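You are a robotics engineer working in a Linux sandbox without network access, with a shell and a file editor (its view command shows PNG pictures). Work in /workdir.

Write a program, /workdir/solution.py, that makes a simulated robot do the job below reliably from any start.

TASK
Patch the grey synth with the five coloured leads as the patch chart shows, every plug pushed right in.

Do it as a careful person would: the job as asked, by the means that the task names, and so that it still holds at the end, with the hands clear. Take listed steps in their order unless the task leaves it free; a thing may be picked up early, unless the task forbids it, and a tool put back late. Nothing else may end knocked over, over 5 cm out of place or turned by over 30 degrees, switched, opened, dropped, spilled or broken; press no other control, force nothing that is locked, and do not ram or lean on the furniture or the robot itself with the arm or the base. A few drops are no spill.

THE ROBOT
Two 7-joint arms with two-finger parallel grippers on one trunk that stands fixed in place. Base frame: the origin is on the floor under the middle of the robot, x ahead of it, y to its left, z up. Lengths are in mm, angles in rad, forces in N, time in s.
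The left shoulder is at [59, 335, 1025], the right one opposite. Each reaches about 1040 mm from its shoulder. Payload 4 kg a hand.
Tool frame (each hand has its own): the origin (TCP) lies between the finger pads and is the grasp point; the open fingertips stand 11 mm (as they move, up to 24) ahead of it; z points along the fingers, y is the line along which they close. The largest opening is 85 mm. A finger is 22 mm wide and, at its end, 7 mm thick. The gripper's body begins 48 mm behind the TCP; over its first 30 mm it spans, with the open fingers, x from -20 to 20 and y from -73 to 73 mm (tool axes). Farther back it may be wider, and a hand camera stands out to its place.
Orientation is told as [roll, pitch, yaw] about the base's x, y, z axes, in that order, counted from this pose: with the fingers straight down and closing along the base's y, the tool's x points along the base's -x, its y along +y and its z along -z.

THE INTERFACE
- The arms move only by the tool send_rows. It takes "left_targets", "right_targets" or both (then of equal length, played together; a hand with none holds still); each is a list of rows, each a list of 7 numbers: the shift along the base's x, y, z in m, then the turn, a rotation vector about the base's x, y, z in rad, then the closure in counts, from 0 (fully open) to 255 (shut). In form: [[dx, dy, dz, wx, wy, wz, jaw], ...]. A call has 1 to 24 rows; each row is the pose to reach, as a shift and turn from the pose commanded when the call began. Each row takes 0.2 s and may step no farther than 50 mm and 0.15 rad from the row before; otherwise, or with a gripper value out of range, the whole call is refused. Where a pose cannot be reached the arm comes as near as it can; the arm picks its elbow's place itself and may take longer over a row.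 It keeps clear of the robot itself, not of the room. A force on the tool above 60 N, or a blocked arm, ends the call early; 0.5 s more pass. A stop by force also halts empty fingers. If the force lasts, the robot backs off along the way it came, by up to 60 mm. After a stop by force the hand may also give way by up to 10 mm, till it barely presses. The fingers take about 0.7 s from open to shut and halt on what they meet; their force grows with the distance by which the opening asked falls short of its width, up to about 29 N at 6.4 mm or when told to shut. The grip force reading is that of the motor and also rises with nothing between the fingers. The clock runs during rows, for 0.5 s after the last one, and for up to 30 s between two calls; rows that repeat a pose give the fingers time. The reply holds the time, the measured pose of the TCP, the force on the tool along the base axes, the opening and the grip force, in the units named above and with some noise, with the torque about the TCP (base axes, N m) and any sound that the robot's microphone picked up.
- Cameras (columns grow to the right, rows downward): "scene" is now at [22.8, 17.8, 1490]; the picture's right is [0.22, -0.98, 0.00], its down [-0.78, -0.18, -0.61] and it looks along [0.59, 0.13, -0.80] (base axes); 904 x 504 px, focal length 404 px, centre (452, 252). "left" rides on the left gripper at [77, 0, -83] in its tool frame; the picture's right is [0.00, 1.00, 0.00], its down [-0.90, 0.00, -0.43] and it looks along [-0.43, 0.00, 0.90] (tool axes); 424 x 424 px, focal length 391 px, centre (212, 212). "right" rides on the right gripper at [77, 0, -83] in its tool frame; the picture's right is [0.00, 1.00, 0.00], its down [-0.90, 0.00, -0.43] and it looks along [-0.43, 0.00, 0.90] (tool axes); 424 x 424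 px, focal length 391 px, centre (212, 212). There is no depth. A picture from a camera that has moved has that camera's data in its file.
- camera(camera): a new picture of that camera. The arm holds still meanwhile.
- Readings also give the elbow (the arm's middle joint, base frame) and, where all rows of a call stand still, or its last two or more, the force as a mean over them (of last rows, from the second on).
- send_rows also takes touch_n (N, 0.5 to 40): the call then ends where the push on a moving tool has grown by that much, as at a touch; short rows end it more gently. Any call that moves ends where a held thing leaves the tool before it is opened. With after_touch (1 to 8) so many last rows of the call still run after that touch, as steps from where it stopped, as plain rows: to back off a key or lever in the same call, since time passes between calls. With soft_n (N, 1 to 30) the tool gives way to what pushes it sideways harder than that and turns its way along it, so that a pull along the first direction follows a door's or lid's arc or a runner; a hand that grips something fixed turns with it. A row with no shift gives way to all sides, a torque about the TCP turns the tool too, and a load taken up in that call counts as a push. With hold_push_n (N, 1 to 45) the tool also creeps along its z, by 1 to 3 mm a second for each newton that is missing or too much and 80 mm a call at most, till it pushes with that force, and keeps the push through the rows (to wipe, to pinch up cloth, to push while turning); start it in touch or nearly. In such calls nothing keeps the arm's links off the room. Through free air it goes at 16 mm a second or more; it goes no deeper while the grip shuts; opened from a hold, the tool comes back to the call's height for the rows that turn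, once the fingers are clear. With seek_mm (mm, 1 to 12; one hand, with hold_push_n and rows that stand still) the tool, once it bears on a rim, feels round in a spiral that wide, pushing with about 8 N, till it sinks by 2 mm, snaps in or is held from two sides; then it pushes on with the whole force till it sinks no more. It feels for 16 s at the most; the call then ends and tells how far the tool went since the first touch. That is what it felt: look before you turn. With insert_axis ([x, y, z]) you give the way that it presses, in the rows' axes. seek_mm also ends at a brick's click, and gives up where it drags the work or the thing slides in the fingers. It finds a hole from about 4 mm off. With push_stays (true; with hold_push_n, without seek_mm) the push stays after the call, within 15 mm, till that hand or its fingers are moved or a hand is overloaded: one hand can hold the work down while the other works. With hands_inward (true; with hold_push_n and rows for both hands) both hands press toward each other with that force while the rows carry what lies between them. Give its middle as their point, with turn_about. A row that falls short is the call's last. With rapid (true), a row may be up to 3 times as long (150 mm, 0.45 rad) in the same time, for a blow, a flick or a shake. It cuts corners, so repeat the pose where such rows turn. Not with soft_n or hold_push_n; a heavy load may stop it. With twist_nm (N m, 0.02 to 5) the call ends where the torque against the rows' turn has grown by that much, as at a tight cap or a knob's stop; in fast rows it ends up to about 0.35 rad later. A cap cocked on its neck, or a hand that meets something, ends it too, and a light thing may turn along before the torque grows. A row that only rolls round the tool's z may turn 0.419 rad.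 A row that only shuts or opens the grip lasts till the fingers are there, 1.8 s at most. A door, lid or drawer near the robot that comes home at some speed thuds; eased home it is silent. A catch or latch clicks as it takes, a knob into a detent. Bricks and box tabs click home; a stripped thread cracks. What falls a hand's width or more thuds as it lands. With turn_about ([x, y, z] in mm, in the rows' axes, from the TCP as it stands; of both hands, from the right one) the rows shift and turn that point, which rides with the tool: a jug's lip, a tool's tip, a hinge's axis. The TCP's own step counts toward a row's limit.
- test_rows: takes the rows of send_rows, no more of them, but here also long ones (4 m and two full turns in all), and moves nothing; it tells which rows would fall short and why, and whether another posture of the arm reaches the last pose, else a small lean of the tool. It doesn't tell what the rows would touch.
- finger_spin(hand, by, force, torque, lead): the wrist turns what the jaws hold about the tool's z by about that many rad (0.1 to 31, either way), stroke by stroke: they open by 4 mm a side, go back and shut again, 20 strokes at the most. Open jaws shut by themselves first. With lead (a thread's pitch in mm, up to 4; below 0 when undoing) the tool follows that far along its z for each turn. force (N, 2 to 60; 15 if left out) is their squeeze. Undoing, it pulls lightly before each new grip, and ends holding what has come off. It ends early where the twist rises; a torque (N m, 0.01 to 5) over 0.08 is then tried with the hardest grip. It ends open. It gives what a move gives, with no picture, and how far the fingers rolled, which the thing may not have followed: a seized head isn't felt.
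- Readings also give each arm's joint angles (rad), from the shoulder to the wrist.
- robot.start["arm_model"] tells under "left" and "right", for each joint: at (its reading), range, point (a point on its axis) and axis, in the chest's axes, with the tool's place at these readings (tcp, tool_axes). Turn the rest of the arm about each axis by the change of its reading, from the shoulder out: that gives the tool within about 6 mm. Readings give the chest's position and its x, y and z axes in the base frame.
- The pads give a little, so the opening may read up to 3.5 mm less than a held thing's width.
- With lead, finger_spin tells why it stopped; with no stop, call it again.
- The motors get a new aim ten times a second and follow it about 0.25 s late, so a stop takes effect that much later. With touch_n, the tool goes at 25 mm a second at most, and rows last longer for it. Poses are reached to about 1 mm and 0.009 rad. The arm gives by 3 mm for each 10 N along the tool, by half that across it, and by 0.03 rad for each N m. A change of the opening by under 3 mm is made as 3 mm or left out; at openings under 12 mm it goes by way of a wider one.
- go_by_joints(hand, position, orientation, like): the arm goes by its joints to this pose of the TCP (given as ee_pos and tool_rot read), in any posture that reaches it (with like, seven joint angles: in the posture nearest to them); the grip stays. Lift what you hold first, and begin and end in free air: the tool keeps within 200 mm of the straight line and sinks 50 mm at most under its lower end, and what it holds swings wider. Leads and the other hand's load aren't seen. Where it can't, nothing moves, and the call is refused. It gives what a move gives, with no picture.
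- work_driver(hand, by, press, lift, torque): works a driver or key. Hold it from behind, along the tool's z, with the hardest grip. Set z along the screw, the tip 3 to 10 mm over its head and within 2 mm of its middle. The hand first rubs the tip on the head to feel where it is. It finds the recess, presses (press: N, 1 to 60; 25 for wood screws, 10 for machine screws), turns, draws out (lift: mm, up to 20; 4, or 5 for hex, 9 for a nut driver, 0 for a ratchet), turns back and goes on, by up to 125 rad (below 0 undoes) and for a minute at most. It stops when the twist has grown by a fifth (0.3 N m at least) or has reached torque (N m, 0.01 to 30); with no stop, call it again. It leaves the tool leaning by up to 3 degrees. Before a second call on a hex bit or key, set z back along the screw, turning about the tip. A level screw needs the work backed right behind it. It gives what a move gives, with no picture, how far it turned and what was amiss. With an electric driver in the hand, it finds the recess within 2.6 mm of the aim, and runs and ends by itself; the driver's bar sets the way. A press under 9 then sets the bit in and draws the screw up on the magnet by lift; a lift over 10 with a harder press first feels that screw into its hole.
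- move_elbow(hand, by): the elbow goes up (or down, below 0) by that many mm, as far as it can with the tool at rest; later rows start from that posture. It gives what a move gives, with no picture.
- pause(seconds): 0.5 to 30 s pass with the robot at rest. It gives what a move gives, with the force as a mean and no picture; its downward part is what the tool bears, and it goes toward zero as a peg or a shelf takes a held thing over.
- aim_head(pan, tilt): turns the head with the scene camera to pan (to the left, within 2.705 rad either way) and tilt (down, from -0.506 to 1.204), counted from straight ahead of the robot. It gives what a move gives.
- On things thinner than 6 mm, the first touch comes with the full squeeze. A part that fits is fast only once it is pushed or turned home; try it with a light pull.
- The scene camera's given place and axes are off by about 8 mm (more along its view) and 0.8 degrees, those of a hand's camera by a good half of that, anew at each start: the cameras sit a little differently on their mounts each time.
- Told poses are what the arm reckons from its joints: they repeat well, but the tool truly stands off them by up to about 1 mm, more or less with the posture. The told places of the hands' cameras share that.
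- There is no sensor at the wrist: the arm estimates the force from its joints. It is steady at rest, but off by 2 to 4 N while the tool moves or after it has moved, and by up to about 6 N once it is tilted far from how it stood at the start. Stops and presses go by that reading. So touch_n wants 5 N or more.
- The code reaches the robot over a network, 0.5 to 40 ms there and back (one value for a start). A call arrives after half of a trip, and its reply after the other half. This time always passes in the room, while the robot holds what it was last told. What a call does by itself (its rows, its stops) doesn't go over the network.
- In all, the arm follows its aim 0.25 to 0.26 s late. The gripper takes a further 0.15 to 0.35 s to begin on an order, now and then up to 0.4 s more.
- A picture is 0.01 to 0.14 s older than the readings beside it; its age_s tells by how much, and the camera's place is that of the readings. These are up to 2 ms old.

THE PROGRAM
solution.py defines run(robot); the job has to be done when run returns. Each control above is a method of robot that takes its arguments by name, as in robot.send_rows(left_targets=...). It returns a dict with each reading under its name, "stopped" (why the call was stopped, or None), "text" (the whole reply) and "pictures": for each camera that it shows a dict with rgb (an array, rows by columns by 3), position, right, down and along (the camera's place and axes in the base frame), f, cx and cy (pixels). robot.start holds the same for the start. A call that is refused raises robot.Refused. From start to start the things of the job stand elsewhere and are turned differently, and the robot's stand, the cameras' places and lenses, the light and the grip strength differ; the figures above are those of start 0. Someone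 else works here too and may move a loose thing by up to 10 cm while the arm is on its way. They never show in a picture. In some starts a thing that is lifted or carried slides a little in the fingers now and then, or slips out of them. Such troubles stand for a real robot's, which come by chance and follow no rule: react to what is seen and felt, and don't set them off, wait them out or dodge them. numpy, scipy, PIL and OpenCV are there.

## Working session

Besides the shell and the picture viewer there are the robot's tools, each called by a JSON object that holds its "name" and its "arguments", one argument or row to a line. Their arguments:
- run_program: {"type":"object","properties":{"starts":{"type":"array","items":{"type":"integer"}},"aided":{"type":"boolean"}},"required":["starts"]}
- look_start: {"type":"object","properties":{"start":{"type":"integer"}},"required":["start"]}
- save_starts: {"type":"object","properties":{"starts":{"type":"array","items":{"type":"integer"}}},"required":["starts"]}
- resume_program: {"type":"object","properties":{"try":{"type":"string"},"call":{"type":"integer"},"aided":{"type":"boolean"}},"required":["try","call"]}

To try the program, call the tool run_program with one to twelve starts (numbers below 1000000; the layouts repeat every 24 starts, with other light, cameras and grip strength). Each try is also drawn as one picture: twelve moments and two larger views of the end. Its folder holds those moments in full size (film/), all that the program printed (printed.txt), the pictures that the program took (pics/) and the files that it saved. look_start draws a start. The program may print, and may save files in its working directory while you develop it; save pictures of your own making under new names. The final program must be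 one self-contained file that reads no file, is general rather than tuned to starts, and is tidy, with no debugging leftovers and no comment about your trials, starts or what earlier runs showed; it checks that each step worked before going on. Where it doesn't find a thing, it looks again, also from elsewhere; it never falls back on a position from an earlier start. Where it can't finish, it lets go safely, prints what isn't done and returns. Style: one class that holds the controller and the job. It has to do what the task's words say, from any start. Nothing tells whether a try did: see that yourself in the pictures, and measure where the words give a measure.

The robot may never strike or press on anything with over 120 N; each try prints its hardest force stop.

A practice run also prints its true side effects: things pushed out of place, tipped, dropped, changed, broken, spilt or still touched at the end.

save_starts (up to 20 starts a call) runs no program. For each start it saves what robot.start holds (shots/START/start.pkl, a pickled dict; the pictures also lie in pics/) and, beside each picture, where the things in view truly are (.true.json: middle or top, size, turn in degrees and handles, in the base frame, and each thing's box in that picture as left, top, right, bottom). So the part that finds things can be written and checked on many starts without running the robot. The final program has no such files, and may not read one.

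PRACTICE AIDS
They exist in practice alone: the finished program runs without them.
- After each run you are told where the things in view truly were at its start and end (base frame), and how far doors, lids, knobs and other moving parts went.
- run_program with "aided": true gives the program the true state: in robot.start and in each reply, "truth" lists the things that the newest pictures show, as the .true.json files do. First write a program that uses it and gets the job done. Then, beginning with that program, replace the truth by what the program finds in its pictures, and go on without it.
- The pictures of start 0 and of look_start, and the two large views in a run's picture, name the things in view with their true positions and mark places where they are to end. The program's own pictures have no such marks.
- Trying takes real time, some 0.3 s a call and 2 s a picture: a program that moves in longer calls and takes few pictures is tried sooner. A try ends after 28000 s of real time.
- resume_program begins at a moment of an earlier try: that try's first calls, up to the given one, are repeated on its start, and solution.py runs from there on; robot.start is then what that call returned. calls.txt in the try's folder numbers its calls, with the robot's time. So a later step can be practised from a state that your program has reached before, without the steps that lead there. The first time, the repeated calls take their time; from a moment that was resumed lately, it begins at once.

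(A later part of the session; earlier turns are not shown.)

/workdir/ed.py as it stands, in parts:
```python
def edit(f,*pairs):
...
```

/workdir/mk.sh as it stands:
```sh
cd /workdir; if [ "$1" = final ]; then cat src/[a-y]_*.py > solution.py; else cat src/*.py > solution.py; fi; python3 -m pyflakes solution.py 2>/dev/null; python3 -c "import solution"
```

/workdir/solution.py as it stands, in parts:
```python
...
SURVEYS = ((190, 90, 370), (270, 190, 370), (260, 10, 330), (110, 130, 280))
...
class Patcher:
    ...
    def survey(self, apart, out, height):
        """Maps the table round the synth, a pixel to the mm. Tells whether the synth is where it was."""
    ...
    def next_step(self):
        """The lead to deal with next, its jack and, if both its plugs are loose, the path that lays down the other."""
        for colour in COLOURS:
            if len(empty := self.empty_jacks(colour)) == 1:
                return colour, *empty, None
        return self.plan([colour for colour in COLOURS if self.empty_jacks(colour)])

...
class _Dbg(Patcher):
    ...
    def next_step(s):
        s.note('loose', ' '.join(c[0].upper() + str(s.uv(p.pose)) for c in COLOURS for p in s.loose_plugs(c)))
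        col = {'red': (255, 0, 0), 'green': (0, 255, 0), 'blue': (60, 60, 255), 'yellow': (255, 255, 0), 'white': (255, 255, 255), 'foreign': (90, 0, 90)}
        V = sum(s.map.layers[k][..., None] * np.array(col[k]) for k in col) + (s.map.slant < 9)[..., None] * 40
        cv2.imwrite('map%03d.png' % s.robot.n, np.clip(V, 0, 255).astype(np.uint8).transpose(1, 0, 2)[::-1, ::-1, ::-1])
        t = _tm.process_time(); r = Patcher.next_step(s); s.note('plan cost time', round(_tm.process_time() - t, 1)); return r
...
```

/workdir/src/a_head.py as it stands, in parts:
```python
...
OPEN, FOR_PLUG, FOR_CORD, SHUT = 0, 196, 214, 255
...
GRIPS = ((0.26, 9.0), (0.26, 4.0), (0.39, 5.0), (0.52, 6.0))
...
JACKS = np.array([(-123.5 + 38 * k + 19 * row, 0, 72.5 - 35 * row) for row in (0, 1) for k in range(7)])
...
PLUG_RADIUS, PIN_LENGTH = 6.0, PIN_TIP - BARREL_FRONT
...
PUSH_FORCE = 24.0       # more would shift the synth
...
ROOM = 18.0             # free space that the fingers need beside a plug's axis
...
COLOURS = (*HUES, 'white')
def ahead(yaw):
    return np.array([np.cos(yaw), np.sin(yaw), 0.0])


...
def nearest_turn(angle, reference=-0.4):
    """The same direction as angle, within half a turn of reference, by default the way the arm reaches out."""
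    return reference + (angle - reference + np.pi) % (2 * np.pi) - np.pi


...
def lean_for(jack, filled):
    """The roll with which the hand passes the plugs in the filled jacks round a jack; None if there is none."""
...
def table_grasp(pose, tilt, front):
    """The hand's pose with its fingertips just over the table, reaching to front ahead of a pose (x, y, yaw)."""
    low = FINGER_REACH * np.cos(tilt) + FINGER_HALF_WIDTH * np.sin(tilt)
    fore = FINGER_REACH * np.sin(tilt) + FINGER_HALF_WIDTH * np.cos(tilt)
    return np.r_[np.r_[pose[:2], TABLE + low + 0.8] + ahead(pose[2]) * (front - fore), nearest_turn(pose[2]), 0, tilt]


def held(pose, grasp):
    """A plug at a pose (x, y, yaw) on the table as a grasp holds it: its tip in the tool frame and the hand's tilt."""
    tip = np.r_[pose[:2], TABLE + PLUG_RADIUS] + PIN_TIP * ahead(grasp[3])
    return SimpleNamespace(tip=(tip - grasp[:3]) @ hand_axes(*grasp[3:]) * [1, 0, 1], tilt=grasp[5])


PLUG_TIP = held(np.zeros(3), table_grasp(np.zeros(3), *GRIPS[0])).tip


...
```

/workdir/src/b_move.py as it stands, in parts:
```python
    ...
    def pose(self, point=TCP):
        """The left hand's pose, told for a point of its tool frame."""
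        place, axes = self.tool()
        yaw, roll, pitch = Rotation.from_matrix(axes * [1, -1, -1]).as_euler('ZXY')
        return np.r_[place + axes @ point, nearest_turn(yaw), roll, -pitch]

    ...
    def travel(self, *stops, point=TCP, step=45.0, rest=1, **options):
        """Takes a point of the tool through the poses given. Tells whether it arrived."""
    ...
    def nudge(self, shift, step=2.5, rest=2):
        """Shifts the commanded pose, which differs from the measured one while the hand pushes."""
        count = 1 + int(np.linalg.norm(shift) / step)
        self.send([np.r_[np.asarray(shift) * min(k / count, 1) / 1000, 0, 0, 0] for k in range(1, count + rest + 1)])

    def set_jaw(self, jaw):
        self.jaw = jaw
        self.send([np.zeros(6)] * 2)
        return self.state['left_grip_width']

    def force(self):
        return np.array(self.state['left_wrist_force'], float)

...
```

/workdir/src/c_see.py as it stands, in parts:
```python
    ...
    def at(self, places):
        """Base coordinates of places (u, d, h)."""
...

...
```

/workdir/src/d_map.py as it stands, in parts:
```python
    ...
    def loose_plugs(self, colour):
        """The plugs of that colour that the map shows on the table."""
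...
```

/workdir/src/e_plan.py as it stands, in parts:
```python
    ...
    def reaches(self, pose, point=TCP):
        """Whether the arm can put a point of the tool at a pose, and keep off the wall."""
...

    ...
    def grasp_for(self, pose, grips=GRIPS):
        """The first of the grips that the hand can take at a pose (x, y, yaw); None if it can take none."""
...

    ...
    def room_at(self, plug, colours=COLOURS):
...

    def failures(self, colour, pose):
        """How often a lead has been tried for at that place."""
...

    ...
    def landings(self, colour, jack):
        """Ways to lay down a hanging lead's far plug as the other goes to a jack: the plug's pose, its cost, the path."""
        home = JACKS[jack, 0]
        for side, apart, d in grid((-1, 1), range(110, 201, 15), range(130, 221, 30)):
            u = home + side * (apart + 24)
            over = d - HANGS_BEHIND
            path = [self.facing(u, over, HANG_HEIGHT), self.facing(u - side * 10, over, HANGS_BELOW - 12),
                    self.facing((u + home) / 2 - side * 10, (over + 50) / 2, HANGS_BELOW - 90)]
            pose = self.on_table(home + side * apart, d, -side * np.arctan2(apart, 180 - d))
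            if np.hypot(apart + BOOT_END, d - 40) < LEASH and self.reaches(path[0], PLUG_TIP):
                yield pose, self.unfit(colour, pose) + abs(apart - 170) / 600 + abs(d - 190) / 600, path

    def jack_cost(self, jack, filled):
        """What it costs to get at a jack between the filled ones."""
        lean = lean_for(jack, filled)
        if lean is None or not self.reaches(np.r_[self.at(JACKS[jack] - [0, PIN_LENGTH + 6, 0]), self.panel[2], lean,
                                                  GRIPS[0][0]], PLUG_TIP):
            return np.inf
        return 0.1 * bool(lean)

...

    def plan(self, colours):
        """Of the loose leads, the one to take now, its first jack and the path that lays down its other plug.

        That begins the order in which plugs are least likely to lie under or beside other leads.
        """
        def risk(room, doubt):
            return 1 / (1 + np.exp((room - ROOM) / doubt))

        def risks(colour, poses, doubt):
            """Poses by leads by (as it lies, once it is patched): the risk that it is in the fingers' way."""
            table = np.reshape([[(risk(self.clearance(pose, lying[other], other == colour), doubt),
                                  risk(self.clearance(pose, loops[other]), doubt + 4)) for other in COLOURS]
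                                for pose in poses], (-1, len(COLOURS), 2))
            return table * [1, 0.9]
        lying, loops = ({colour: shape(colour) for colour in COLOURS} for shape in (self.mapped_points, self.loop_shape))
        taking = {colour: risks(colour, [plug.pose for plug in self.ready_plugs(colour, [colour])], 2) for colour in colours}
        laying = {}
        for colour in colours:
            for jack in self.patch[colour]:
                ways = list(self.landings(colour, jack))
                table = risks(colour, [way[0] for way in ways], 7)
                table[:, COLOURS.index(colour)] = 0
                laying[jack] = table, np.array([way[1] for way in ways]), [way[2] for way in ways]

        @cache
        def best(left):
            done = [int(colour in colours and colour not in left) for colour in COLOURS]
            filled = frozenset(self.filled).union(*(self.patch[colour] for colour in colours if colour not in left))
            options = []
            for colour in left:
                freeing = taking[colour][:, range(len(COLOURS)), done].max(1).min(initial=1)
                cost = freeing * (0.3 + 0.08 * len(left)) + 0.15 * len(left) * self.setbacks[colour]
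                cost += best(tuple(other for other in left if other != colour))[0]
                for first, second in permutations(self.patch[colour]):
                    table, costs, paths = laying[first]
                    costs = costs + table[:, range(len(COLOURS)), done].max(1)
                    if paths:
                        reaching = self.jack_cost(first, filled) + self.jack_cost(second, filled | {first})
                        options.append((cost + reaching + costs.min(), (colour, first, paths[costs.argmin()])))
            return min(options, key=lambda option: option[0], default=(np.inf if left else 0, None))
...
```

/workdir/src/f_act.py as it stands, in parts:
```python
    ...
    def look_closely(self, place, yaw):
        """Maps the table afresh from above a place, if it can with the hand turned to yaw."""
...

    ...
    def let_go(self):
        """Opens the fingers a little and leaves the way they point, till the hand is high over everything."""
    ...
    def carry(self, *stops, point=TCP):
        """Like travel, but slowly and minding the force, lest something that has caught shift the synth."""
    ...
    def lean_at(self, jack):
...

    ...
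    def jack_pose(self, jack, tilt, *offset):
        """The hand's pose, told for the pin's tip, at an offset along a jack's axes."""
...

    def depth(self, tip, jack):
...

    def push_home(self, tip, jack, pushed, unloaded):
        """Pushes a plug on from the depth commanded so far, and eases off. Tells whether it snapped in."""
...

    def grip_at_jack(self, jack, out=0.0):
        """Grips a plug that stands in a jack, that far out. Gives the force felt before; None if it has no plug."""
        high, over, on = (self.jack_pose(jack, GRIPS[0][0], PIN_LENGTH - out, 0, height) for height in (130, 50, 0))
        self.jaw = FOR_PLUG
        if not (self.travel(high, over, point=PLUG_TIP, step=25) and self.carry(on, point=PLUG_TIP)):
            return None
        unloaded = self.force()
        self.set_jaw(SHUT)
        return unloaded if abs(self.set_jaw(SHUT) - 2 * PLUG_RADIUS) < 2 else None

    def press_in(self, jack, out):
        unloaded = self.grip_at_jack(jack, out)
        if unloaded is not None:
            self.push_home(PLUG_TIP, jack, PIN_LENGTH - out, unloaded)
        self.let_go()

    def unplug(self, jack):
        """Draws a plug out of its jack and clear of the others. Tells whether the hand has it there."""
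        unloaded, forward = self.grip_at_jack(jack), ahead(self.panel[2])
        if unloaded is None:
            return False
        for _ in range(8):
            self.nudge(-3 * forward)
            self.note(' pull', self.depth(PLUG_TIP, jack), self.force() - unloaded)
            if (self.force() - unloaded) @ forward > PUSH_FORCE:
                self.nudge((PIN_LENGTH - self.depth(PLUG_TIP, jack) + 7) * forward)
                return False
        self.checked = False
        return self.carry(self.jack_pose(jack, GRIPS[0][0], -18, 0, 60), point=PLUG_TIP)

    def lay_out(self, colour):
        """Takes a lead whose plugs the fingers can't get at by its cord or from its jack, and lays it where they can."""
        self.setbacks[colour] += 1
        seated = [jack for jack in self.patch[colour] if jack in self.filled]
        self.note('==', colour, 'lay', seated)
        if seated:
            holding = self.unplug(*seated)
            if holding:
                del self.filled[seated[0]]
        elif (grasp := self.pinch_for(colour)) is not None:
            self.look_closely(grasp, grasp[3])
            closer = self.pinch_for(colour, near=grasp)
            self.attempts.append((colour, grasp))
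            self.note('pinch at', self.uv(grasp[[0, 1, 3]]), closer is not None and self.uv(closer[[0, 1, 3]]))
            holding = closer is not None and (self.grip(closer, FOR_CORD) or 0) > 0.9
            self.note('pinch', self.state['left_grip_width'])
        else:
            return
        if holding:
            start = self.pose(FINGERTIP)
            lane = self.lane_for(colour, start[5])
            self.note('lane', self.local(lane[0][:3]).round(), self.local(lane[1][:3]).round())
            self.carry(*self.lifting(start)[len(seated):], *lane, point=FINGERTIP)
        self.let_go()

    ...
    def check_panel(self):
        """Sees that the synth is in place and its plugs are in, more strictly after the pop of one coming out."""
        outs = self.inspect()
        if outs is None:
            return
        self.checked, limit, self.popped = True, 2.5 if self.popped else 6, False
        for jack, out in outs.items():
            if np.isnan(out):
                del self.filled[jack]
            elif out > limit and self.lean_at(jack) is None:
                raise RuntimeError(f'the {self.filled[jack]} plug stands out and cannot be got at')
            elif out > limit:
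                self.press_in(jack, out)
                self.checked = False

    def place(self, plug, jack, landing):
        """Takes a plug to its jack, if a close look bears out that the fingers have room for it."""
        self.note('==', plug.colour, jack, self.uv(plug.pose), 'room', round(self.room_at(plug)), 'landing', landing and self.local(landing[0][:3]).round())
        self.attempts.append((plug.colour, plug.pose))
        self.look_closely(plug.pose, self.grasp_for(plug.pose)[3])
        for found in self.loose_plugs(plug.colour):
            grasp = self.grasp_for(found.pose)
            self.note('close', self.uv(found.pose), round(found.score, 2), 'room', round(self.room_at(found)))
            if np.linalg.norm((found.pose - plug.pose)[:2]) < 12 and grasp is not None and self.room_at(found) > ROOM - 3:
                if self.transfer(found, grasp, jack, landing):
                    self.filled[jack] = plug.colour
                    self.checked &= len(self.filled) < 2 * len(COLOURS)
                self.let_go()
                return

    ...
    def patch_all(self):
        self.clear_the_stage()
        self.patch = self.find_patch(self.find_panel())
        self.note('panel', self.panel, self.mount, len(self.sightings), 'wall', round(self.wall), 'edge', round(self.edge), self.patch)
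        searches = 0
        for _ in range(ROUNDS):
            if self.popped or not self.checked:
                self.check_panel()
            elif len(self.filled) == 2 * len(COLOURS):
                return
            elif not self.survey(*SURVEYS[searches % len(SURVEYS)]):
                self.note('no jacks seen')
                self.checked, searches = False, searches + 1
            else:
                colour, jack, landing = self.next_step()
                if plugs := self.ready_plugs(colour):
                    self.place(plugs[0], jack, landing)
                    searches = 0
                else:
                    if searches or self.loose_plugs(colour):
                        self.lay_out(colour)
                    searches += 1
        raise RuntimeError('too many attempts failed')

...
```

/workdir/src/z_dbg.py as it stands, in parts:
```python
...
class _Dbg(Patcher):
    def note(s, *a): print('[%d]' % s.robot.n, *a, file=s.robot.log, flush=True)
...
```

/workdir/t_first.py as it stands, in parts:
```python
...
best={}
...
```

```bash
cd /workdir && cat > /tmp/n2.py <<'EOF'
from ed import edit
edit('a_head.py',
 ("PLUG_TIP = held(np.zeros(3), table_grasp(np.zeros(3), *GRIPS[0])).tip\n", '''def tip_in(grip):
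    """Where in the tool frame a grip holds the tip of a plug."""
    return held(np.zeros(3), table_grasp(np.zeros(3), *grip)).tip
'''))
edit('e_plan.py',
 ("self.reaches(path[0], PLUG_TIP)", "self.reaches(path[0], tip_in(GRIPS[0]))"),
 (("    def jack_cost(", "    def plan("), '''    def grips_at(self, jack, filled):
        """The grips with which the arm can push a plug into a jack between the filled ones."""
        lean = lean_for(jack, frozenset(filled))
        place = self.at(JACKS[jack] - [0, PIN_LENGTH + 6, 0])
        return [grip for grip in GRIPS
                if lean is not None and self.reaches(np.r_[place, self.panel[2], lean, grip[0]], tip_in(grip))]

    def ready_plugs(self, colour, grips=GRIPS, beside=COLOURS):
        """The loose plugs of a lead that the hand can take from between the leads named, the freest first."""
        plugs = [plug for plug in self.loose_plugs(colour) if self.grasp_for(plug.pose, grips) is not None
                 and self.failures(colour, plug.pose) < 2 and self.room_at(plug, beside) > ROOM - 3]
        return sorted(plugs, key=lambda plug: self.failures(colour, plug.pose) - min(self.room_at(plug), 30) / 20
                      + 0.5 * self.grasp_for(plug.pose, grips)[5])

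'''),
 ("self.ready_plugs(colour, [colour])", "self.ready_plugs(colour, beside=[colour])"),
 ("        @cache\n        def best(left):", '''        @cache
        def awkward(jack, filled):
            return min((0.1 * bool(lean_for(jack, filled)) + tilt / 2 for tilt, _ in self.grips_at(jack, filled)),
                       default=np.inf)

        @cache
        def best(left):'''),
 ("self.jack_cost(first, filled) + self.jack_cost(second, filled | {first})", "awkward(first, filled) + awkward(second, filled | {first})"))
edit('f_act.py',
 (("    def grip_at_jack(", "    def lay_out("), '''    def grip_at_jack(self, jack, out=0.0):
        """Grips a plug that stands in a jack, that far out. Gives its tip and tilt in the hand; None if it has none."""
        grip = next(iter(self.grips_at(jack, self.filled)), None)
        if grip is None:
            raise RuntimeError(f'the {self.filled[jack]} plug cannot be got at')
        high, over, on = (self.jack_pose(jack, grip[0], PIN_LENGTH - out, 0, height) for height in (130, 50, 0))
        hold, self.jaw = SimpleNamespace(tip=tip_in(grip), tilt=grip[0]), FOR_PLUG
        if not (self.travel(high, over, point=hold.tip, step=25) and self.carry(on, point=hold.tip)):
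            return None
        hold.unloaded = self.force()
        self.set_jaw(SHUT)
        return hold if abs(self.set_jaw(SHUT) - 2 * PLUG_RADIUS) < 2 else None

    def press_in(self, jack, out):
        if hold := self.grip_at_jack(jack, out):
            self.push_home(hold.tip, jack, PIN_LENGTH - out, hold.unloaded)
        self.let_go()

    def unplug(self, jack):
        """Draws a plug out of its jack and clear of the others. Tells whether the hand has it there."""
        hold, forward = self.grip_at_jack(jack), ahead(self.panel[2])
        if hold is None:
            return False
        self.checked = False
        for _ in range(8):
            self.nudge(-3 * forward)
            self.note(' pull', self.depth(hold.tip, jack), self.force() - hold.unloaded)
            if (self.force() - hold.unloaded) @ forward > PUSH_FORCE:
                self.nudge((PIN_LENGTH - self.depth(hold.tip, jack) + 7) * forward)
                return False
        return self.carry(self.jack_pose(jack, hold.tilt, -18, 0, 60), point=hold.tip)

'''),
 ('''            elif out > limit and self.lean_at(jack) is None:
                raise RuntimeError(f'the {self.filled[jack]} plug stands out and cannot be got at')
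''', ''),
 ("        self.look_closely(plug.pose, self.grasp_for(plug.pose)[3])\n", "        self.look_closely(plug.pose, nearest_turn(plug.pose[2]))\n"),
 ("grasp = self.grasp_for(found.pose)", "grasp = self.grasp_for(found.pose, self.grips_at(jack, self.filled))"),
 ("self.ready_plugs(colour):", "self.ready_plugs(colour, self.grips_at(jack, self.filled)):"))
EOF
PYTHONPATH=/workdir python3 /tmp/n2.py; sh mk.sh; python3 t_first.py
```

```text
0 blue 11 [241. 105. 360.] ['1.91', 'time'] 0.8 [('r', 2, 2), ('y', 2, 2), ('g', 2, 1), ('b', 2, 2), ('w', 2, 2)]
1 blue 11 [242. 105. 360.] ['1.94', 'time'] 0.8 [('r', 2, 2), ('y', 2, 2), ('g', 2, 2), ('b', 2, 2), ('w', 2, 2)]
2 blue 3 [140. 105. 360.] ['2.46', 'time'] 0.7 [('r', 2, 2), ('y', 2, 2), ('g', 2, 1), ('b', 2, 2), ('w', 2, 2)]
3 blue 11 [242. 105. 360.] ['1.96', 'time'] 0.8 [('r', 2, 2), ('y', 2, 2), ('g', 2, 2), ('b', 2, 2), ('w', 2, 2)]
4 white 13 [-11. 105. 360.] ['2.09', 'time'] 0.7 [('r', 2, 2), ('y', 2, 2), ('g', 2, 2), ('b', 2, 0), ('w', 2, 2)]
     blue (217, 199, 4) [array([ 30., 210., 340.]), array([290., 210.,  14.])] 0.3
5 white 13 [257. 105. 360.] ['1.97', 'time'] 0.8 [('r', 2, 2), ('y', 2, 2), ('g', 2, 2), ('b', 2, 2), ('w', 2, 2)]
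6 blue 11 [242. 105. 360.] ['1.78', 'time'] 0.8 [('r', 2, 2), ('y', 2, 2), ('g', 2, 1), ('b', 2, 1), ('w', 2, 2)]
7 white 13 [-56. 105. 360.] ['2.22', 'time'] 0.7 [('r', 2, 2), ('y', 2, 2), ('g', 2, 1), ('b', 2, 1), ('w', 2, 2)]
8 blue 11 [241. 105. 360.] ['2.28', 'time'] 0.7 [('r', 2, 2), ('y', 2, 1), ('g', 2, 2), ('b', 2, 2), ('w', 2, 0)]
     white (33, 216, 25) [array([-240.,  150.,  340.]), array([ 20., 150.,  14.])] 0.3
9 blue 11 [241. 105. 360.] ['1.91', 'time'] 0.8 [('r', 2, 2), ('y', 2, 2), ('g', 2, 2), ('b', 2, 2), ('w', 2, 2)]
10 blue 3 [184. 105. 360.] ['1.79', 'time'] 0.8 [('r', 2, 2), ('y', 2, 2), ('g', 2, 2), ('b', 2, 2), ('w', 2, 2)]
11 green 5 [-128.  105.  360.] ['1.86', 'time'] 0.8 [('r', 2, 2), ('y', 2, 2), ('g', 2, 2), ('b', 2, 2), ('w', 2, 2)]
12 blue 11 [241. 105. 360.] ['1.9', 'time'] 0.8 [('r', 2, 2), ('y', 2, 2), ('g', 2, 2), ('b', 2, 2), ('w', 2, 2)]
13 blue 11 [242. 105. 360.] ['1.88', 'time'] 0.7 [('r', 2, 2), ('y', 2, 2), ('g', 2, 2), ('b', 2, 2), ('w', 2, 2)]
14 blue 11 [242. 105. 360.] ['1.99', 'time'] 0.7 [('r', 2, 2), ('y', 2, 2), ('g', 2, 1), ('b', 2, 2), ('w', 2, 2)]
19 blue 11 [241. 105. 360.] ['1.93', 'time'] 0.8 [('r', 2, 2), ('y', 2, 2), ('g', 2, 2), ('b', 2, 1), ('w', 2, 2)]
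22 white 13 [-86.  75. 360.] ['1.83', 'time'] 0.7 [('r', 2, 2), ('y', 2, 2), ('g', 2, 1), ('b', 2, 2), ('w', 2, 2)]
```

```bash
cd /workdir && cat > e3.py <<'EOF'


class _Exp(_Dbg):
    def place(s, plug, jack, landing):
        Patcher.place(s, plug, jack, landing)
        if landing and abs(s.robot.start['left_ee_pos'][1] - 498) < 2 and not s.setbacks[plug.colour] and len(s.filled) in (1, 5):
            s.survey(*SURVEYS[0]); s.next_step(); s.lay_out(plug.colour)
_Dbg = _Exp
EOF
sh mk.sh && cat e3.py >> solution.py && python3 -c "import solution"
```

```text
(no output)
```

{"name": "run_program", "arguments": {
  "starts": [0,2,8,9,12,16,21,22],
  "aided": true
}}

```text
start 0: the program ran to its end; ended at 702 s after 349 calls; force stops 0; side effects: none; picture: runs/018_start0/film.png
truly, at the start (base frame, mm): green patch lead middle [604.0, 402.0, 733.0]; green plug middle [698.0, 408.0, 736.0], turned -99.0 degrees; green plug middle [692.0, 366.0, 736.0], turned -99.0 degrees; red patch lead middle [557.0, 262.0, 733.0]; red plug middle [629.0, 322.0, 736.0], turned -63.0 degrees; red plug middle [648.0, 284.0, 736.0], turned -63.0 degrees; white patch lead middle [522.0, 154.0, 733.0]; white plug middle [616.0, 149.0, 736.0], turned -105.0 degrees; white plug middle [605.0, 109.0, 736.0], turned -105.0 degrees; yellow patch lead middle [470.0, 30.0, 733.0]; yellow plug middle [562.0, 52.0, 736.0], turned -90.0 degrees; yellow plug middle [562.0, 10.0, 736.0], turned -90.0 degrees; blue patch lead middle [518.0, -37.0, 733.0]; blue plug middle [609.0, -62.0, 736.0], turned -119.0 degrees; blue plug middle [589.0, -99.0, 736.0], turned -119.0 degrees; patch synth middle [726.0, 75.0, 780.0], turned -87.0 degrees
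truly, at the end (base frame, mm): green patch lead middle [587.0, 48.0, 773.0]; green plug middle [668.0, 6.0, 802.0], turned 92.0 degrees; green plug middle [665.0, 63.0, 767.0], turned -87.0 degrees; red patch lead middle [576.0, 150.0, 789.0]; red plug middle [663.0, 101.0, 767.0], turned -87.0 degrees; red plug middle [658.0, 196.0, 802.0], turned 93.0 degrees; white patch lead middle [584.0, -45.0, 773.0]; white plug middle [670.0, -51.0, 767.0], turned -87.0 degrees; white plug middle [669.0, -32.0, 802.0], turned 93.0 degrees; yellow patch lead middle [585.0, 97.0, 769.0]; yellow plug middle [666.0, 44.0, 802.0], turned -87.0 degrees; yellow plug middle [659.0, 177.0, 767.0], turned -87.0 degrees; blue patch lead middle [594.0, 74.0, 768.0]; blue plug middle [664.0, 82.0, 802.0], turned 93.0 degrees; blue plug middle [667.0, 25.0, 767.0], turned -87.0 degrees; patch synth middle [726.0, 75.0, 780.0], turned -87.0 degrees
filled 10 time 702.2 attempts 10

start 2: the program ran to its end; ended at 1097 s after 575 calls; force stops 0; side effects: none; picture: runs/018_start2/film.png
truly, at the start (base frame, mm): green patch lead middle [613.0, 293.0, 733.0]; green plug middle [703.0, 319.0, 736.0], turned -86.0 degrees; green plug middle [706.0, 277.0, 736.0], turned -86.0 degrees; red patch lead middle [463.0, 219.0, 733.0]; red plug middle [557.0, 223.0, 736.0], turned -101.0 degrees; red plug middle [549.0, 181.0, 736.0], turned -101.0 degrees; white patch lead middle [490.0, 142.0, 733.0]; white plug middle [583.0, 137.0, 736.0], turned -106.0 degrees; white plug middle [572.0, 96.0, 736.0], turned -106.0 degrees; yellow patch lead middle [488.0, 61.0, 733.0]; yellow plug middle [581.0, 46.0, 736.0], turned -112.0 degrees; yellow plug middle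 [565.0, 7.0, 736.0], turned -112.0 degrees; blue patch lead middle [504.0, -106.0, 733.0]; blue plug middle [590.0, -68.0, 736.0], turned -79.0 degrees; blue plug middle [598.0, -109.0, 736.0], turned -79.0 degrees; model head middle [511.0, -256.0, 740.0], turned -60.0 degrees
truly, at the end (base frame, mm): green patch lead middle [524.0, 203.0, 758.0]; green plug middle [553.0, 166.0, 738.0], turned 20.0 degrees; green plug middle [541.0, 117.0, 736.0], turned -33.0 degrees; red patch lead middle [462.0, 223.0, 733.0]; red plug middle [557.0, 223.0, 736.0], turned -102.0 degrees; red plug middle [548.0, 194.0, 736.0], turned -97.0 degrees; white patch lead middle [480.0, 1.0, 735.0]; white plug middle [568.0, -91.0, 736.0], turned 58.0 degrees; white plug middle [529.0, 121.0, 736.0], turned 148.0 degrees; yellow patch lead middle [488.0, 62.0, 733.0]; yellow plug middle [581.0, 46.0, 736.0], turned -112.0 degrees; yellow plug middle [567.0, 12.0, 736.0], turned -109.0 degrees; blue patch lead middle [598.0, 23.0, 776.0]; blue plug middle [692.0, 12.0, 767.0], turned -76.0 degrees; blue plug middle [678.0, 67.0, 802.0], turned 104.0 degrees; patch synth middle [740.0, 73.0, 780.0], turned -76.0 degrees
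Not done: too many attempts failed. Leads not patched: red, yellow, green, white.
filled 2 time 1096.8 attempts 22

start 8: the program ran to its end; ended at 1911 s after 1055 calls; force stops 0; side effects: none; picture: runs/018_start8/film.png
truly, at the start (base frame, mm): green patch lead middle [596.0, 414.0, 733.0]; green plug middle [687.0, 392.0, 736.0], turned -116.0 degrees; green plug middle [668.0, 354.0, 736.0], turned -116.0 degrees; red patch lead middle [494.0, 269.0, 733.0]; red plug middle [585.0, 295.0, 736.0], turned -87.0 degrees; red plug middle [585.0, 253.0, 736.0], turned -84.0 degrees; white patch lead middle [461.0, 182.0, 733.0]; white plug middle [551.0, 188.0, 736.0], turned -95.0 degrees; white plug middle [553.0, 174.0, 736.0], turned -87.0 degrees; yellow patch lead middle [509.0, 97.0, 736.0]; yellow plug middle [593.0, 111.0, 737.0], turned 108.0 degrees; yellow plug middle [602.0, 85.0, 736.0], turned 77.0 degrees; blue patch lead middle [517.0, 23.0, 733.0]; blue plug middle [616.0, 3.0, 736.0], turned -110.0 degrees; blue plug middle [586.0, -27.0, 736.0], turned -106.0 degrees; model head middle [511.0, -206.0, 740.0], turned -60.0 degrees
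truly, at the end (base frame, mm): green patch lead middle [624.0, 170.0, 784.0]; green plug middle [693.0, 113.0, 802.0], turned 66.0 degrees; green plug middle [717.0, 165.0, 767.0], turned -114.0 degrees; red patch lead middle [548.0, 56.0, 778.0]; red plug middle [584.0, 115.0, 736.0], turned 180.0 degrees; red plug middle [467.0, 13.0, 736.0], turned 95.0 degrees; white patch lead middle [479.0, 273.0, 735.0]; white plug middle [415.0, 335.0, 736.0], turned 55.0 degrees; white plug middle [427.0, 348.0, 738.0], turned 30.0 degrees; yellow patch lead middle [727.0, 233.0, 798.0]; yellow plug middle [708.0, 148.0, 802.0], turned 65.0 degrees; yellow plug middle [763.0, 269.0, 767.0], turned -114.0 degrees; blue patch lead middle [653.0, 205.0, 765.0]; blue plug middle [724.0, 182.0, 802.0], turned 66.0 degrees; patch synth middle [777.0, 148.0, 780.0], turned -114.0 degrees; model hip block middle [515.0, -310.0, 742.0], turned -78.0 degrees
Not done: too many attempts failed. Leads not patched: red, white.
filled 6 time 1911.4 attempts 30

start 9: the program ran to its end; ended at 834 s after 408 calls; force stops 0; side effects: none; picture: runs/018_start9/film.png
truly, at the start (base frame, mm): green patch lead middle [464.0, 277.0, 733.0]; green plug middle [545.0, 324.0, 736.0], turned -73.0 degrees; green plug middle [557.0, 284.0, 736.0], turned -73.0 degrees; red patch lead middle [458.0, 194.0, 734.0]; red plug middle [541.0, 240.0, 736.0], turned -74.0 degrees; red plug middle [551.0, 200.0, 736.0], turned -75.0 degrees; white patch lead middle [472.0, 137.0, 734.0]; white plug middle [566.0, 131.0, 736.0], turned -102.0 degrees; white plug middle [553.0, 92.0, 736.0], turned -104.0 degrees; yellow patch lead middle [475.0, 40.0, 733.0]; yellow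 plug middle [569.0, 41.0, 736.0], turned -102.0 degrees; yellow plug middle [560.0, 0.0, 736.0], turned -102.0 degrees; blue patch lead middle [474.0, -95.0, 733.0]; blue plug middle [567.0, -81.0, 736.0], turned -95.0 degrees; blue plug middle [563.0, -123.0, 736.0], turned -95.0 degrees; model head middle [511.0, -256.0, 740.0], turned -60.0 degrees
truly, at the end (base frame, mm): green patch lead middle [576.0, 74.0, 771.0]; green plug middle [668.0, 85.0, 767.0], turned -101.0 degrees; green plug middle [658.0, 29.0, 802.0], turned -100.0 degrees; red patch lead middle [596.0, 184.0, 777.0]; red plug middle [692.0, 215.0, 802.0], turned -100.0 degrees; red plug middle [675.0, 122.0, 767.0], turned -100.0 degrees; white patch lead middle [569.0, -4.0, 796.0]; white plug middle [651.0, -9.0, 802.0], turned -100.0 degrees; white plug middle [647.0, -27.0, 767.0], turned 80.0 degrees; yellow patch lead middle [648.0, 146.0, 771.0]; yellow plug middle [689.0, 197.0, 767.0], turned 80.0 degrees; yellow plug middle [665.0, 66.0, 802.0], turned -101.0 degrees; blue patch lead middle [609.0, 114.0, 764.0]; blue plug middle [672.0, 103.0, 802.0], turned 80.0 degrees; blue plug middle [661.0, 47.0, 767.0], turned -101.0 degrees; patch synth middle [730.0, 83.0, 780.0], turned -100.0 degrees
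filled 10 time 834.5 attempts 12

start 12: the program ran to its end; ended at 1213 s after 729 calls; force stops 0; side effects: none; picture: runs/018_start12/film.png
truly, at the start (base frame, mm): green patch lead middle [566.0, 462.0, 733.0]; green plug middle [654.0, 492.0, 736.0], turned -83.0 degrees; green plug middle [659.0, 451.0, 736.0], turned -83.0 degrees; red patch lead middle [466.0, 386.0, 733.0]; red plug middle [557.0, 408.0, 736.0], turned -90.0 degrees; red plug middle [557.0, 366.0, 736.0], turned -90.0 degrees; white patch lead middle [512.0, 323.0, 733.0]; white plug middle [605.0, 335.0, 736.0], turned -95.0 degrees; white plug middle [601.0, 293.0, 736.0], turned -95.0 degrees; yellow patch lead middle [506.0, 222.0, 733.0]; yellow plug middle [599.0, 231.0, 736.0], turned -97.0 degrees; yellow plug middle [594.0, 189.0, 736.0], turned -97.0 degrees; blue patch lead middle [499.0, 44.0, 733.0]; blue plug middle [593.0, 51.0, 736.0], turned -100.0 degrees; blue plug middle [586.0, 9.0, 736.0], turned -99.0 degrees; model head middle [461.0, -155.0, 740.0], turned -60.0 degrees
truly, at the end (base frame, mm): green patch lead middle [625.0, 424.0, 735.0]; green plug middle [538.0, 451.0, 737.0], turned -88.0 degrees; green plug middle [601.0, 445.0, 736.0], turned 169.0 degrees; red patch lead middle [466.0, 387.0, 733.0]; red plug middle [557.0, 408.0, 736.0], turned -90.0 degrees; red plug middle [557.0, 366.0, 736.0], turned -90.0 degrees; white patch lead middle [554.0, 135.0, 778.0]; white plug middle [640.0, 123.0, 767.0], turned -94.0 degrees; white plug middle [641.0, 142.0, 802.0], turned 86.0 degrees; yellow patch lead middle [505.0, 217.0, 733.0]; yellow plug middle [600.0, 230.0, 736.0], turned -94.0 degrees; yellow plug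 middle [594.0, 189.0, 736.0], turned -96.0 degrees; blue patch lead middle [406.0, 37.0, 733.0]; blue plug middle [451.0, 164.0, 736.0], turned -26.0 degrees; blue plug middle [489.0, -64.0, 737.0], turned -120.0 degrees; patch synth middle [710.0, 242.0, 780.0], turned -94.0 degrees
Not done: too many attempts failed. Leads not patched: red, yellow, green, blue.
filled 2 time 1213.2 attempts 37

start 16: the program ran to its end; ended at 881 s after 602 calls; force stops 0; side effects: none; picture: runs/018_start16/film.png
truly, at the start (base frame, mm): green patch lead middle [573.0, 386.0, 733.0]; green plug middle [666.0, 375.0, 736.0], turned -109.0 degrees; green plug middle [652.0, 335.0, 736.0], turned -109.0 degrees; red patch lead middle [462.0, 271.0, 733.0]; red plug middle [553.0, 245.0, 736.0], turned -119.0 degrees; red plug middle [532.0, 209.0, 736.0], turned -119.0 degrees; white patch lead middle [438.0, 120.0, 733.0]; white plug middle [530.0, 136.0, 736.0], turned -93.0 degrees; white plug middle [529.0, 94.0, 736.0], turned -93.0 degrees; yellow patch lead middle [561.0, -124.0, 733.0]; yellow plug middle [627.0, -57.0, 736.0], turned -58.0 degrees; yellow plug middle [650.0, -93.0, 736.0], turned -58.0 degrees; blue patch lead middle [467.0, -146.0, 733.0]; blue plug middle [531.0, -78.0, 736.0], turned -56.0 degrees; blue plug middle [554.0, -113.0, 736.0], turned -57.0 degrees; patch synth middle [659.0, 145.0, 780.0], turned -89.0 degrees
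truly, at the end (base frame, mm): green patch lead middle [512.0, 96.0, 769.0]; green plug middle [598.0, 134.0, 767.0], turned -89.0 degrees; red plug middle [532.0, 209.0, 736.0], turned -119.0 degrees; white patch lead middle [514.0, 33.0, 764.0]; white plug middle [600.0, 39.0, 802.0], turned -89.0 degrees; white plug middle [601.0, 20.0, 767.0], turned -88.0 degrees; yellow patch lead middle [561.0, -124.0, 733.0]; yellow plug middle [650.0, -93.0, 736.0], turned -58.0 degrees; blue patch lead middle [467.0, -146.0, 733.0]; blue plug middle [554.0, -113.0, 736.0], turned -57.0 degrees; patch synth middle [659.0, 145.0, 780.0], turned -89.0 degrees; model hip block middle [465.0, -360.0, 742.0], turned -78.0 degrees; model head middle [461.0, -255.0, 740.0], turned -60.0 degrees; lamp arm middle [559.0, -237.0, 759.0], turned -100.0 degrees; patch chart middle [903.0, 72.0, 863.0], turned -93.0 degrees; model base middle [617.0, -380.0, 741.0], turned -90.0 degrees
Not done: too many attempts failed. Leads not patched: red, yellow, blue.
filled 4 time 881.3 attempts 41

start 21: the program ran to its end; ended at 1144 s after 624 calls; force stops 0; side effects: none; picture: runs/018_start21/film.png
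truly, at the start (base frame, mm): green patch lead middle [472.0, 360.0, 733.0]; green plug middle [565.0, 360.0, 736.0], turned -103.0 degrees; green plug middle [556.0, 319.0, 736.0], turned -103.0 degrees; red patch lead middle [466.0, 253.0, 733.0]; red plug middle [557.0, 278.0, 736.0], turned -88.0 degrees; red plug middle [558.0, 236.0, 736.0], turned -88.0 degrees; white patch lead middle [494.0, 136.0, 733.0]; white plug middle [578.0, 177.0, 736.0], turned -76.0 degrees; white plug middle [588.0, 136.0, 736.0], turned -76.0 degrees; yellow patch lead middle [510.0, 70.0, 734.0]; yellow plug middle [603.0, 100.0, 736.0], turned -84.0 degrees; yellow plug middle [601.0, 54.0, 736.0], turned -84.0 degrees; blue patch lead middle [507.0, 25.0, 734.0]; blue plug middle [600.0, 11.0, 736.0], turned -109.0 degrees; blue plug middle [587.0, -24.0, 736.0], turned -111.0 degrees; model head middle [511.0, -206.0, 740.0], turned -60.0 degrees
truly, at the end (base frame, mm): green patch lead middle [603.0, 162.0, 782.0]; green plug middle [659.0, 109.0, 736.0], turned 90.0 degrees; green plug middle [701.0, 185.0, 767.0], turned 78.0 degrees; red patch lead middle [649.0, 261.0, 810.0]; red plug middle [730.0, 315.0, 802.0], turned 78.0 degrees; white patch lead middle [595.0, 104.0, 765.0]; white plug middle [682.0, 93.0, 802.0], turned -103.0 degrees; white plug middle [678.0, 74.0, 767.0], turned -102.0 degrees; yellow patch lead middle [661.0, 224.0, 765.0]; yellow plug middle [697.0, 167.0, 802.0], turned -102.0 degrees; yellow plug middle [656.0, 153.0, 736.0], turned 111.0 degrees; blue patch lead middle [613.0, 193.0, 791.0]; blue plug middle [706.0, 204.0, 802.0], turned -102.0 degrees; blue plug middle [694.0, 148.0, 767.0], turned -103.0 degrees; patch synth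 middle [764.0, 181.0, 780.0], turned -102.0 degrees; model hip block middle [515.0, -310.0, 742.0], turned -78.0 degrees
Not done: the hand cannot get at all the jacks. Leads not patched: yellow, green, blue.
filled 4 time 1144.3 attempts 12

start 22: the program ran to its end; ended at 876 s after 424 calls; force stops 0; side effects: none; picture: runs/018_start22/film.png
truly, at the start (base frame, mm): green patch lead middle [582.0, 416.0, 733.0]; green plug middle [675.0, 402.0, 736.0], turned -111.0 degrees; green plug middle [660.0, 363.0, 736.0], turned -111.0 degrees; red patch lead middle [590.0, 291.0, 733.0]; red plug middle [679.0, 322.0, 736.0], turned -84.0 degrees; red plug middle [684.0, 280.0, 736.0], turned -84.0 degrees; white patch lead middle [560.0, 131.0, 733.0]; white plug middle [648.0, 163.0, 736.0], turned -83.0 degrees; white plug middle [653.0, 121.0, 736.0], turned -83.0 degrees; yellow patch lead middle [485.0, 82.0, 733.0]; yellow plug middle [575.0, 55.0, 736.0], turned -120.0 degrees; yellow plug middle [554.0, 18.0, 736.0], turned -120.0 degrees; blue patch lead middle [459.0, -16.0, 733.0]; blue plug middle [547.0, -50.0, 736.0], turned -124.0 degrees; blue plug middle [524.0, -85.0, 736.0], turned -124.0 degrees; model head middle [511.0, -256.0, 740.0], turned -60.0 degrees
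truly, at the end (base frame, mm): green patch lead middle [617.0, 59.0, 774.0]; green plug middle [695.0, 12.0, 802.0], turned 89.0 degrees; green plug middle [695.0, 69.0, 767.0], turned -90.0 degrees; red patch lead middle [612.0, 161.0, 789.0]; red plug middle [695.0, 107.0, 767.0], turned -90.0 degrees; red plug middle [696.0, 202.0, 802.0], turned 89.0 degrees; white patch lead middle [608.0, -39.0, 780.0]; white plug middle [695.0, -45.0, 767.0], turned -90.0 degrees; white plug middle [695.0, -26.0, 802.0], turned 90.0 degrees; yellow patch lead middle [616.0, 112.0, 766.0]; yellow plug middle [695.0, 50.0, 802.0], turned -90.0 degrees; yellow plug middle [696.0, 183.0, 767.0], turned -90.0 degrees; blue patch lead middle [625.0, 84.0, 768.0]; blue plug middle [695.0, 88.0, 802.0], turned 90.0 degrees; blue plug middle [695.0, 31.0, 767.0], turned -91.0 degrees; patch synth middle [757.0, 78.0, 780.0], turned -90.0 degrees
filled 10 time 875.9 attempts 13
```

```bash
cd /workdir && cat > lg.sh <<'EOF'
# usage: lg.sh RUN [starts...]  short digest
r=$1; shift
for s in "$@"; do echo "#### $r $s"; grep -v -E " push|down|plan cost|loose|close|shut 1[12]| front .*True| probe 0.0 0.0 0 . *[45]|\] elbow" runs/${r}_start$s/log.txt | sed -e "s/{'red.*//" -e 's/  */ /g' -e 's/left hand out of reach, approached as far as the arm can/REACH/' -e 's/ (1 is at the shoulder)//' -e 's/the force on the tool changed by as much as was asked; the commanded pose now li/TOUCH/' -e 's/landing None//' | cut -c1-${W:-170}; done
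EOF
sh lg.sh 018 2 | head -50; sh lg.sh 018 12 | head -70;  sh lg.sh 018 16 | head -16
```

```text
#### 018 2
[18] panel [693.62 60.47 0.25] [-3.84 -0.55 6.43 0.01 -0.01 0. ] 41 wall 492 edge 394 
[24] == white 13 (-64, 109, -30) room 37 landing [-11. 135. 360.]
[59] == white lay [13]
[64] pull 13.971592573681432 [ 5. -0.5 0. ]
[65] pull 12.047682817544116 [ 6.3 0.4 -0.3]
[66] pull 5.40609646180413 [ 3.5 0.5 -1.4]
 [67] ['heard: pop']
[67] pull 1.7225467663349519 [ 0.9 -0.9 -1.6]
[68] pull -1.456420124621197 [ 1. -0.4 -1.2]
[69] pull -3.662181645803405 [ 1.3 -0.2 -0.5]
[70] pull -6.595668064038759 [ 0.7 0.3 -0.1]
[71] pull -9.87151966591687 [ 1.4 0.1 -0.3]
[72] lane [150. 150. 340.] [-110. 150. 14.]
[85] inspect
[91] == green lay []
[93] pinch at (-228, 47, -14) (-227, 41, -14)
[100] pinch 2.8
[100] lane [-120. 90. 340.] [-380. 90. 14.]
[107] NOT ARRIVED [513.38 406.91 744. 0.25 0. -0.01] [515.83 398.13 755. 0.25 0. 0.01] [-0.27 0.72 -0.18 1.8 0.22 0.62 -0.29] [326.0, 410.0, 1341.0]
[107] stalled [ 0.9 0.1 -0.1] 2.3
[116] == green 10 (-285, 39, -68) room 63 landing [-184. 105. 360.]
[126] NOT ARRIVED [582.46 333.68 776.34 -0.94 0. 0.26] [582.6 333.9 846.5 -0.94 0. 0.26] [-0.3 0.66 -0.24 1.68 -0.12 0.69 1.14] [303.8, 411.0, 1358.0]
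[126] shut None
[133] == blue 11 (100, 132, -4) room 35 landing [-162. 105. 360.]
[167] == blue 3 (-123, 185, 88) room 34 
[198] == green lay []
[200] pinch at (-307, 122, -62) (-324, 132, -56)
[207] pinch 2.8
[207] lane [-120. 90. 340.] [-380. 90. 14.]
[216] NOT ARRIVED [512.7 406.39 744. 0.25 0. -0. ] [514.62 397.28 755.5 0.25 0. 0.01] [-0.27 0.72 -0.18 1.81 0.2 0.61 -0.28] [324.9, 408.1, 1342.1]
[216] stalled [ 0.4 -1. 0.2] 2.3
[225] == green 10 (-223, 72, -60) room 23 landing [-154. 105. 360.]
[234] NOT ARRIVED [557.37 270.4 776.66 -0.8 0. 0.52] [538.1 290.3 855.8 -0.8 0. 0.35] [-0.27 0.53 -0.24 1.94 -0.32 0.47 1.14] [263.9, 391.9, 1387.8]
[234] shut None
[241] == green 10 (-224, 73, -60) room 24 landing [-154. 105. 360.]
[247] NOT ARRIVED [557.12 270.15 776.66 -0.8 0. 0.52] [547. 280.5 856.2 -0.8 0. 0.44] [-0.3 0.55 -0.26 1.97 -0.54 0.41 1.37] [265.0, 400.1, 1386.1]
[247] shut None
[254] == green lay []
[256] pinch at (-285, 117, -44) (-290, 120, -44)
[261] pinch 2.8
[261] lane [-120. 90. 340.] [-380. 90. 14.]
[275] == green lay []
[277] pinch at (-279, 166, -86) (-279, 166, -86)
[287] pinch 3.2
[287] lane [-120. 90. 340.] [-380. 90. 14.]
[304] == green lay []
[306] pinch at (-301, 140, -56) (-299, 136, -44)
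[311] pinch 2.8
[311] lane [-180. 150. 340.] [ 80. 150. 14.]
#### 018 12
[18] panel [662.2 245.36 -0.07] [-0.9 -2.25 0.23 0.01 0.01 0. ] 43 wall 589 edge 352 
[24] == blue 11 (241, 58, -6) room 37 landing [242. 105. 360.]
[58] == blue lay [11]
[63] pull 13.208501382435067 [ 6.1 -1.8 -1.6]
[64] pull 10.541866193901212 [ 6.9 -1.2 -2.1]
[65] pull 5.423660496712264 [ 3.3 -0.6 -2.8]
 [66] ['heard: pop']
[66] pull 1.5198757771138853 [ 1.6 0. -2.6]
[67] pull -0.6743162863943803 [ 2.3 0.6 -2.5]
[68] pull -3.9873889531142503 [ 1.1 -0.2 -3. ]
[69] pull -6.886994560648916 [ 1.6 -0.1 -3. ]
[70] pull -9.879074647251034 [ 2.1 0. -2.7]
[71] lane [ 60. 150. 340.] [320. 150. 14.]
[84] inspect
[90] == white 13 (-44, 63, -1) room 38 landing [-71. 105. 360.]
[120] == white lay [13]
[125] pull 13.796103467616792 [ 6.1 -0.4 0. ]
[126] pull 11.074242300156866 [ 7. -0.7 -0.4]
[127] pull 5.750802362638058 [ 3.6 0.8 -0.6]
 [128] ['heard: pop']
[128] pull 1.7711707522295603 [ 0.4 0.6 -0.7]
[129] pull -0.48129418520948103 [ 1.3 -0.5 -0.8]
[130] pull -3.9157887058668113 [ 1.9 -1. -0.7]
[131] pull -6.280567347200128 [ 0.8 -0.4 -1.7]
[132] pull -9.586389622527543 [ 1.2 -0.1 -0.9]
[133] lane [ 60. 90. 340.] [320. 90. 14.]
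[146] inspect
[153] == green 5 (-205, 17, 11) room 37 landing [-68. 105. 360.]
 [166] stopped in row 16 (left hand): the arm was blocked (upper arm on something outside); the commanded pose is now ['the left upper arm leant on something, up to 62 N'
[166] NOT ARRIVED [ 578.11 462.85 1090. 0. 0. 0.5 ] [ 614.38 449.23 1015.91 0.01 0.01 0.43] [-1.08 0.55 -1.24 1.67 -2.45 -0.9 2.81] [152.1, 525.0, 1385.9]
[166] stalled [-1.4 0.5 -1. ] 11.9
[179] == green 5 (-206, 16, 9) room 90 landing [-68. 105. 360.]
 [190] stopped in row 15 (left hand): the arm was blocked; the commanded pose is now the measured one ['the left upper arm leant on something, up to 63 N', 'stopped in ro
[190] NOT ARRIVED [ 578.09 462.55 1090. 0. 0. 0.5 ] [ 615.87 447.89 1011.13 0.01 0.01 0.43] [-1.06 0.55 -1.22 1.67 -2.45 -0.9 2.81] [157.1, 522.9, 1386.1]
[190] stalled [-0.4 0.4 -1.8] 11.9
 [194] stopped in row 15 (left hand): the arm was blocked (upper arm on something outside); the commanded pose is now ['the left upper arm leant on something, up to 64 N'
[194] NOT ARRIVED [687.65 454.39 756. 0.08 -0. 0.26] [692.64 450.05 821.68 0.07 0.01 0.27] [-0.63 0.88 -0.77 1.5 -2.31 -0.79 2.67] [315.8, 526.2, 1295.9]
[205] == white 13 (100, 149, 69) room 25 landing [-70. 105. 360.]
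[239] == white 6 (-31, 187, 92) room 38 
[269] == green lay []
[271] pinch at (-233, 156, 46) (-233, 158, 46)
[280] pinch 2.9
[280] lane [120. 90. 340.] [380. 90. 14.]
 [282] stopped in row 18 (left hand): the arm was blocked (upper arm on something outside); the commanded pose is now ['the left upper arm leant on something, up to 78 N'
[282] NOT ARRIVED [ 522.03 488.54 1090. 0. 0. 0.5 ] [ 525.52 479.64 1053.52 0.1 0.03 0.43] [-1.38 0.49 -1.51 1.7 -2.48 -1.03 2.79] [84.0, 520.1, 1399.9]
[282] stalled [-1. 0.3 -1.3] 1.1
 [283] ['heard: thud']
[292] == green 10 (-176, 170, 28) room 18 landing [219. 105. 360.]
 [293] ['REACH: row 10 (row 10: joint 1, 5 at its end; short by 3']
[293] NOT ARRIVED [465.17 415.66 855.63 0.42 0. 0.35] [462.8 385.2 864.8 0.39 0.01 0.36] [-3.07 -0.34 -2.9 2.25 -3.08 -0.21 2.84] [200.1, 301.0, 1420.9]
 [296] ['REACH: row 1 (row 1: joint 1, 5 at its end; short by 11.']
[296] NOT ARRIVED [498.21 430.45 776.34 0.41 0. 0.26] [468.3 390.7 865.4 0.4 0.02 0.35] [-3.05 -0.36 -2.87 2.22 -3.07 -0.24 2.82] [206.1, 298.0, 1417.8]
[296] shut None
 [298] ['REACH: row 1 (row 1: joint 1, 5 at its end; short by 18.']
[298] NOT ARRIVED [560.89 441.36 989.71 0. 0. 0.52] [474.3 392.3 924.3 0.38 0.01 0.37] [-3.06 -0.23 -2.88 2.14 -3.06 -0.43 2.85] [153.0, 304.2, 1434.9]
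[303] == green 10 (-229, 147, 25) room 39 landing [204. 105. 360.]
 [304] ['REACH: row 8 (row 8: joint 1, 5 at its end; short by 23.']
[304] NOT ARRIVED [491.42 469.34 855.63 0.36 0. 0.35] [501.9 366. 889.2 0.27 0.01 0.4 ] [-3.05 -0.33 -2.94 2.15 -3.08 -0.27 2.9 ] [195.9, 300.0, 1422.1]
 [307] ['REACH: row 1 (row 1: joint 1, 5 at its end; short by 12.']
[307] NOT ARRIVED [525.32 482.06 776.34 0.36 0. 0.26] [503.2 374.1 889.6 0.28 0.02 0.39] [-3.06 -0.34 -2.93 2.14 -3.07 -0.29 2.9 ] [199.1, 301.0, 1421.0]
[307] shut None
 [309] ['REACH: row 1 (row 1: joint 1, 5 at its end; short by 30.']
[309] NOT ARRIVED [560.89 441.36 989.71 0. 0. 0.52] [502.9 372.1 920.1 0.29 0.01 0.39] [-3.05 -0.27 -2.93 2.1 -3.07 -0.4 2.9 ] [172.2, 302.1, 1430.3]
[314] == green 10 (-176, 171, 28) room 18 landing [204. 105. 360.]
 [315] ['REACH: row 9 (row 9: joint 1, 5 at its end; short by 32.']
[315] NOT ARRIVED [464.92 415.66 855.63 0.42 0. 0.35] [470.1 386. 866.3 0.39 0.01 0.38] [-3.05 -0.35 -2.89 2.24 -3.06 -0.2 2.81] [202.8, 299.9, 1420.1]
 [318] ['REACH: row 1 (row 1: joint 1, 5 at its end; short by 11.']
[318] NOT ARRIVED [498.24 430.63 776.34 0.42 0. 0.26] [475.1 391.4 866.7 0.4 0.02 0.36] [-3.06 -0.36 -2.89 2.21 -3.06 -0.24 2.81] [208.0, 299.8, 1418.0]
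[318] shut None
#### 018 16
[18] panel [611.63 143.34 0.03] [-2.43 3.12 0.82 0. 0. 0.01] 43 wall 493 edge 340 
[25] == white 13 (48, 82, -5) room 38 landing [-70. 105. 360.]
[59] == white 6 (-61, 180, 99) room 45 
[86] == green 10 (-230, -63, -21) room 35 landing [203. 105. 360.]
[95] NOT ARRIVED [661.04 377.12 776.34 -0.35 0. 0.26] [644.5 376.2 862.9 -0.23 -0. 0.24] [-0.26 0.7 -0.23 1.52 0.1 0.71 0.26] [319.1, 405.0, 1347.9]
[95] shut None
[102] == green 10 (-230, -64, -21) room 35 landing [203. 105. 360.]
[108] NOT ARRIVED [661.26 377.3 776.34 -0.34 0. 0.26] [628.2 375.6 864.1 -0.11 -0. 0.22] [-0.27 0.68 -0.27 1.57 0.18 0.71 0.07] [310.0, 405.9, 1353.9]
[108] shut None
[115] == green lay []
[117] pinch at (-231, 60, -25) (-231, 60, -25)
[129] pinch 2.3
[129] lane [-60. 150. 340.] [200. 150. 14.]
[143] == green 10 (35, 140, 76) room 39 landing [203. 105. 360.]
[166] probe 0.0 0.0 0 [ 6.2 -0.66 -0.18] [-2.9 0.2 -0.7] roll 0.0
```

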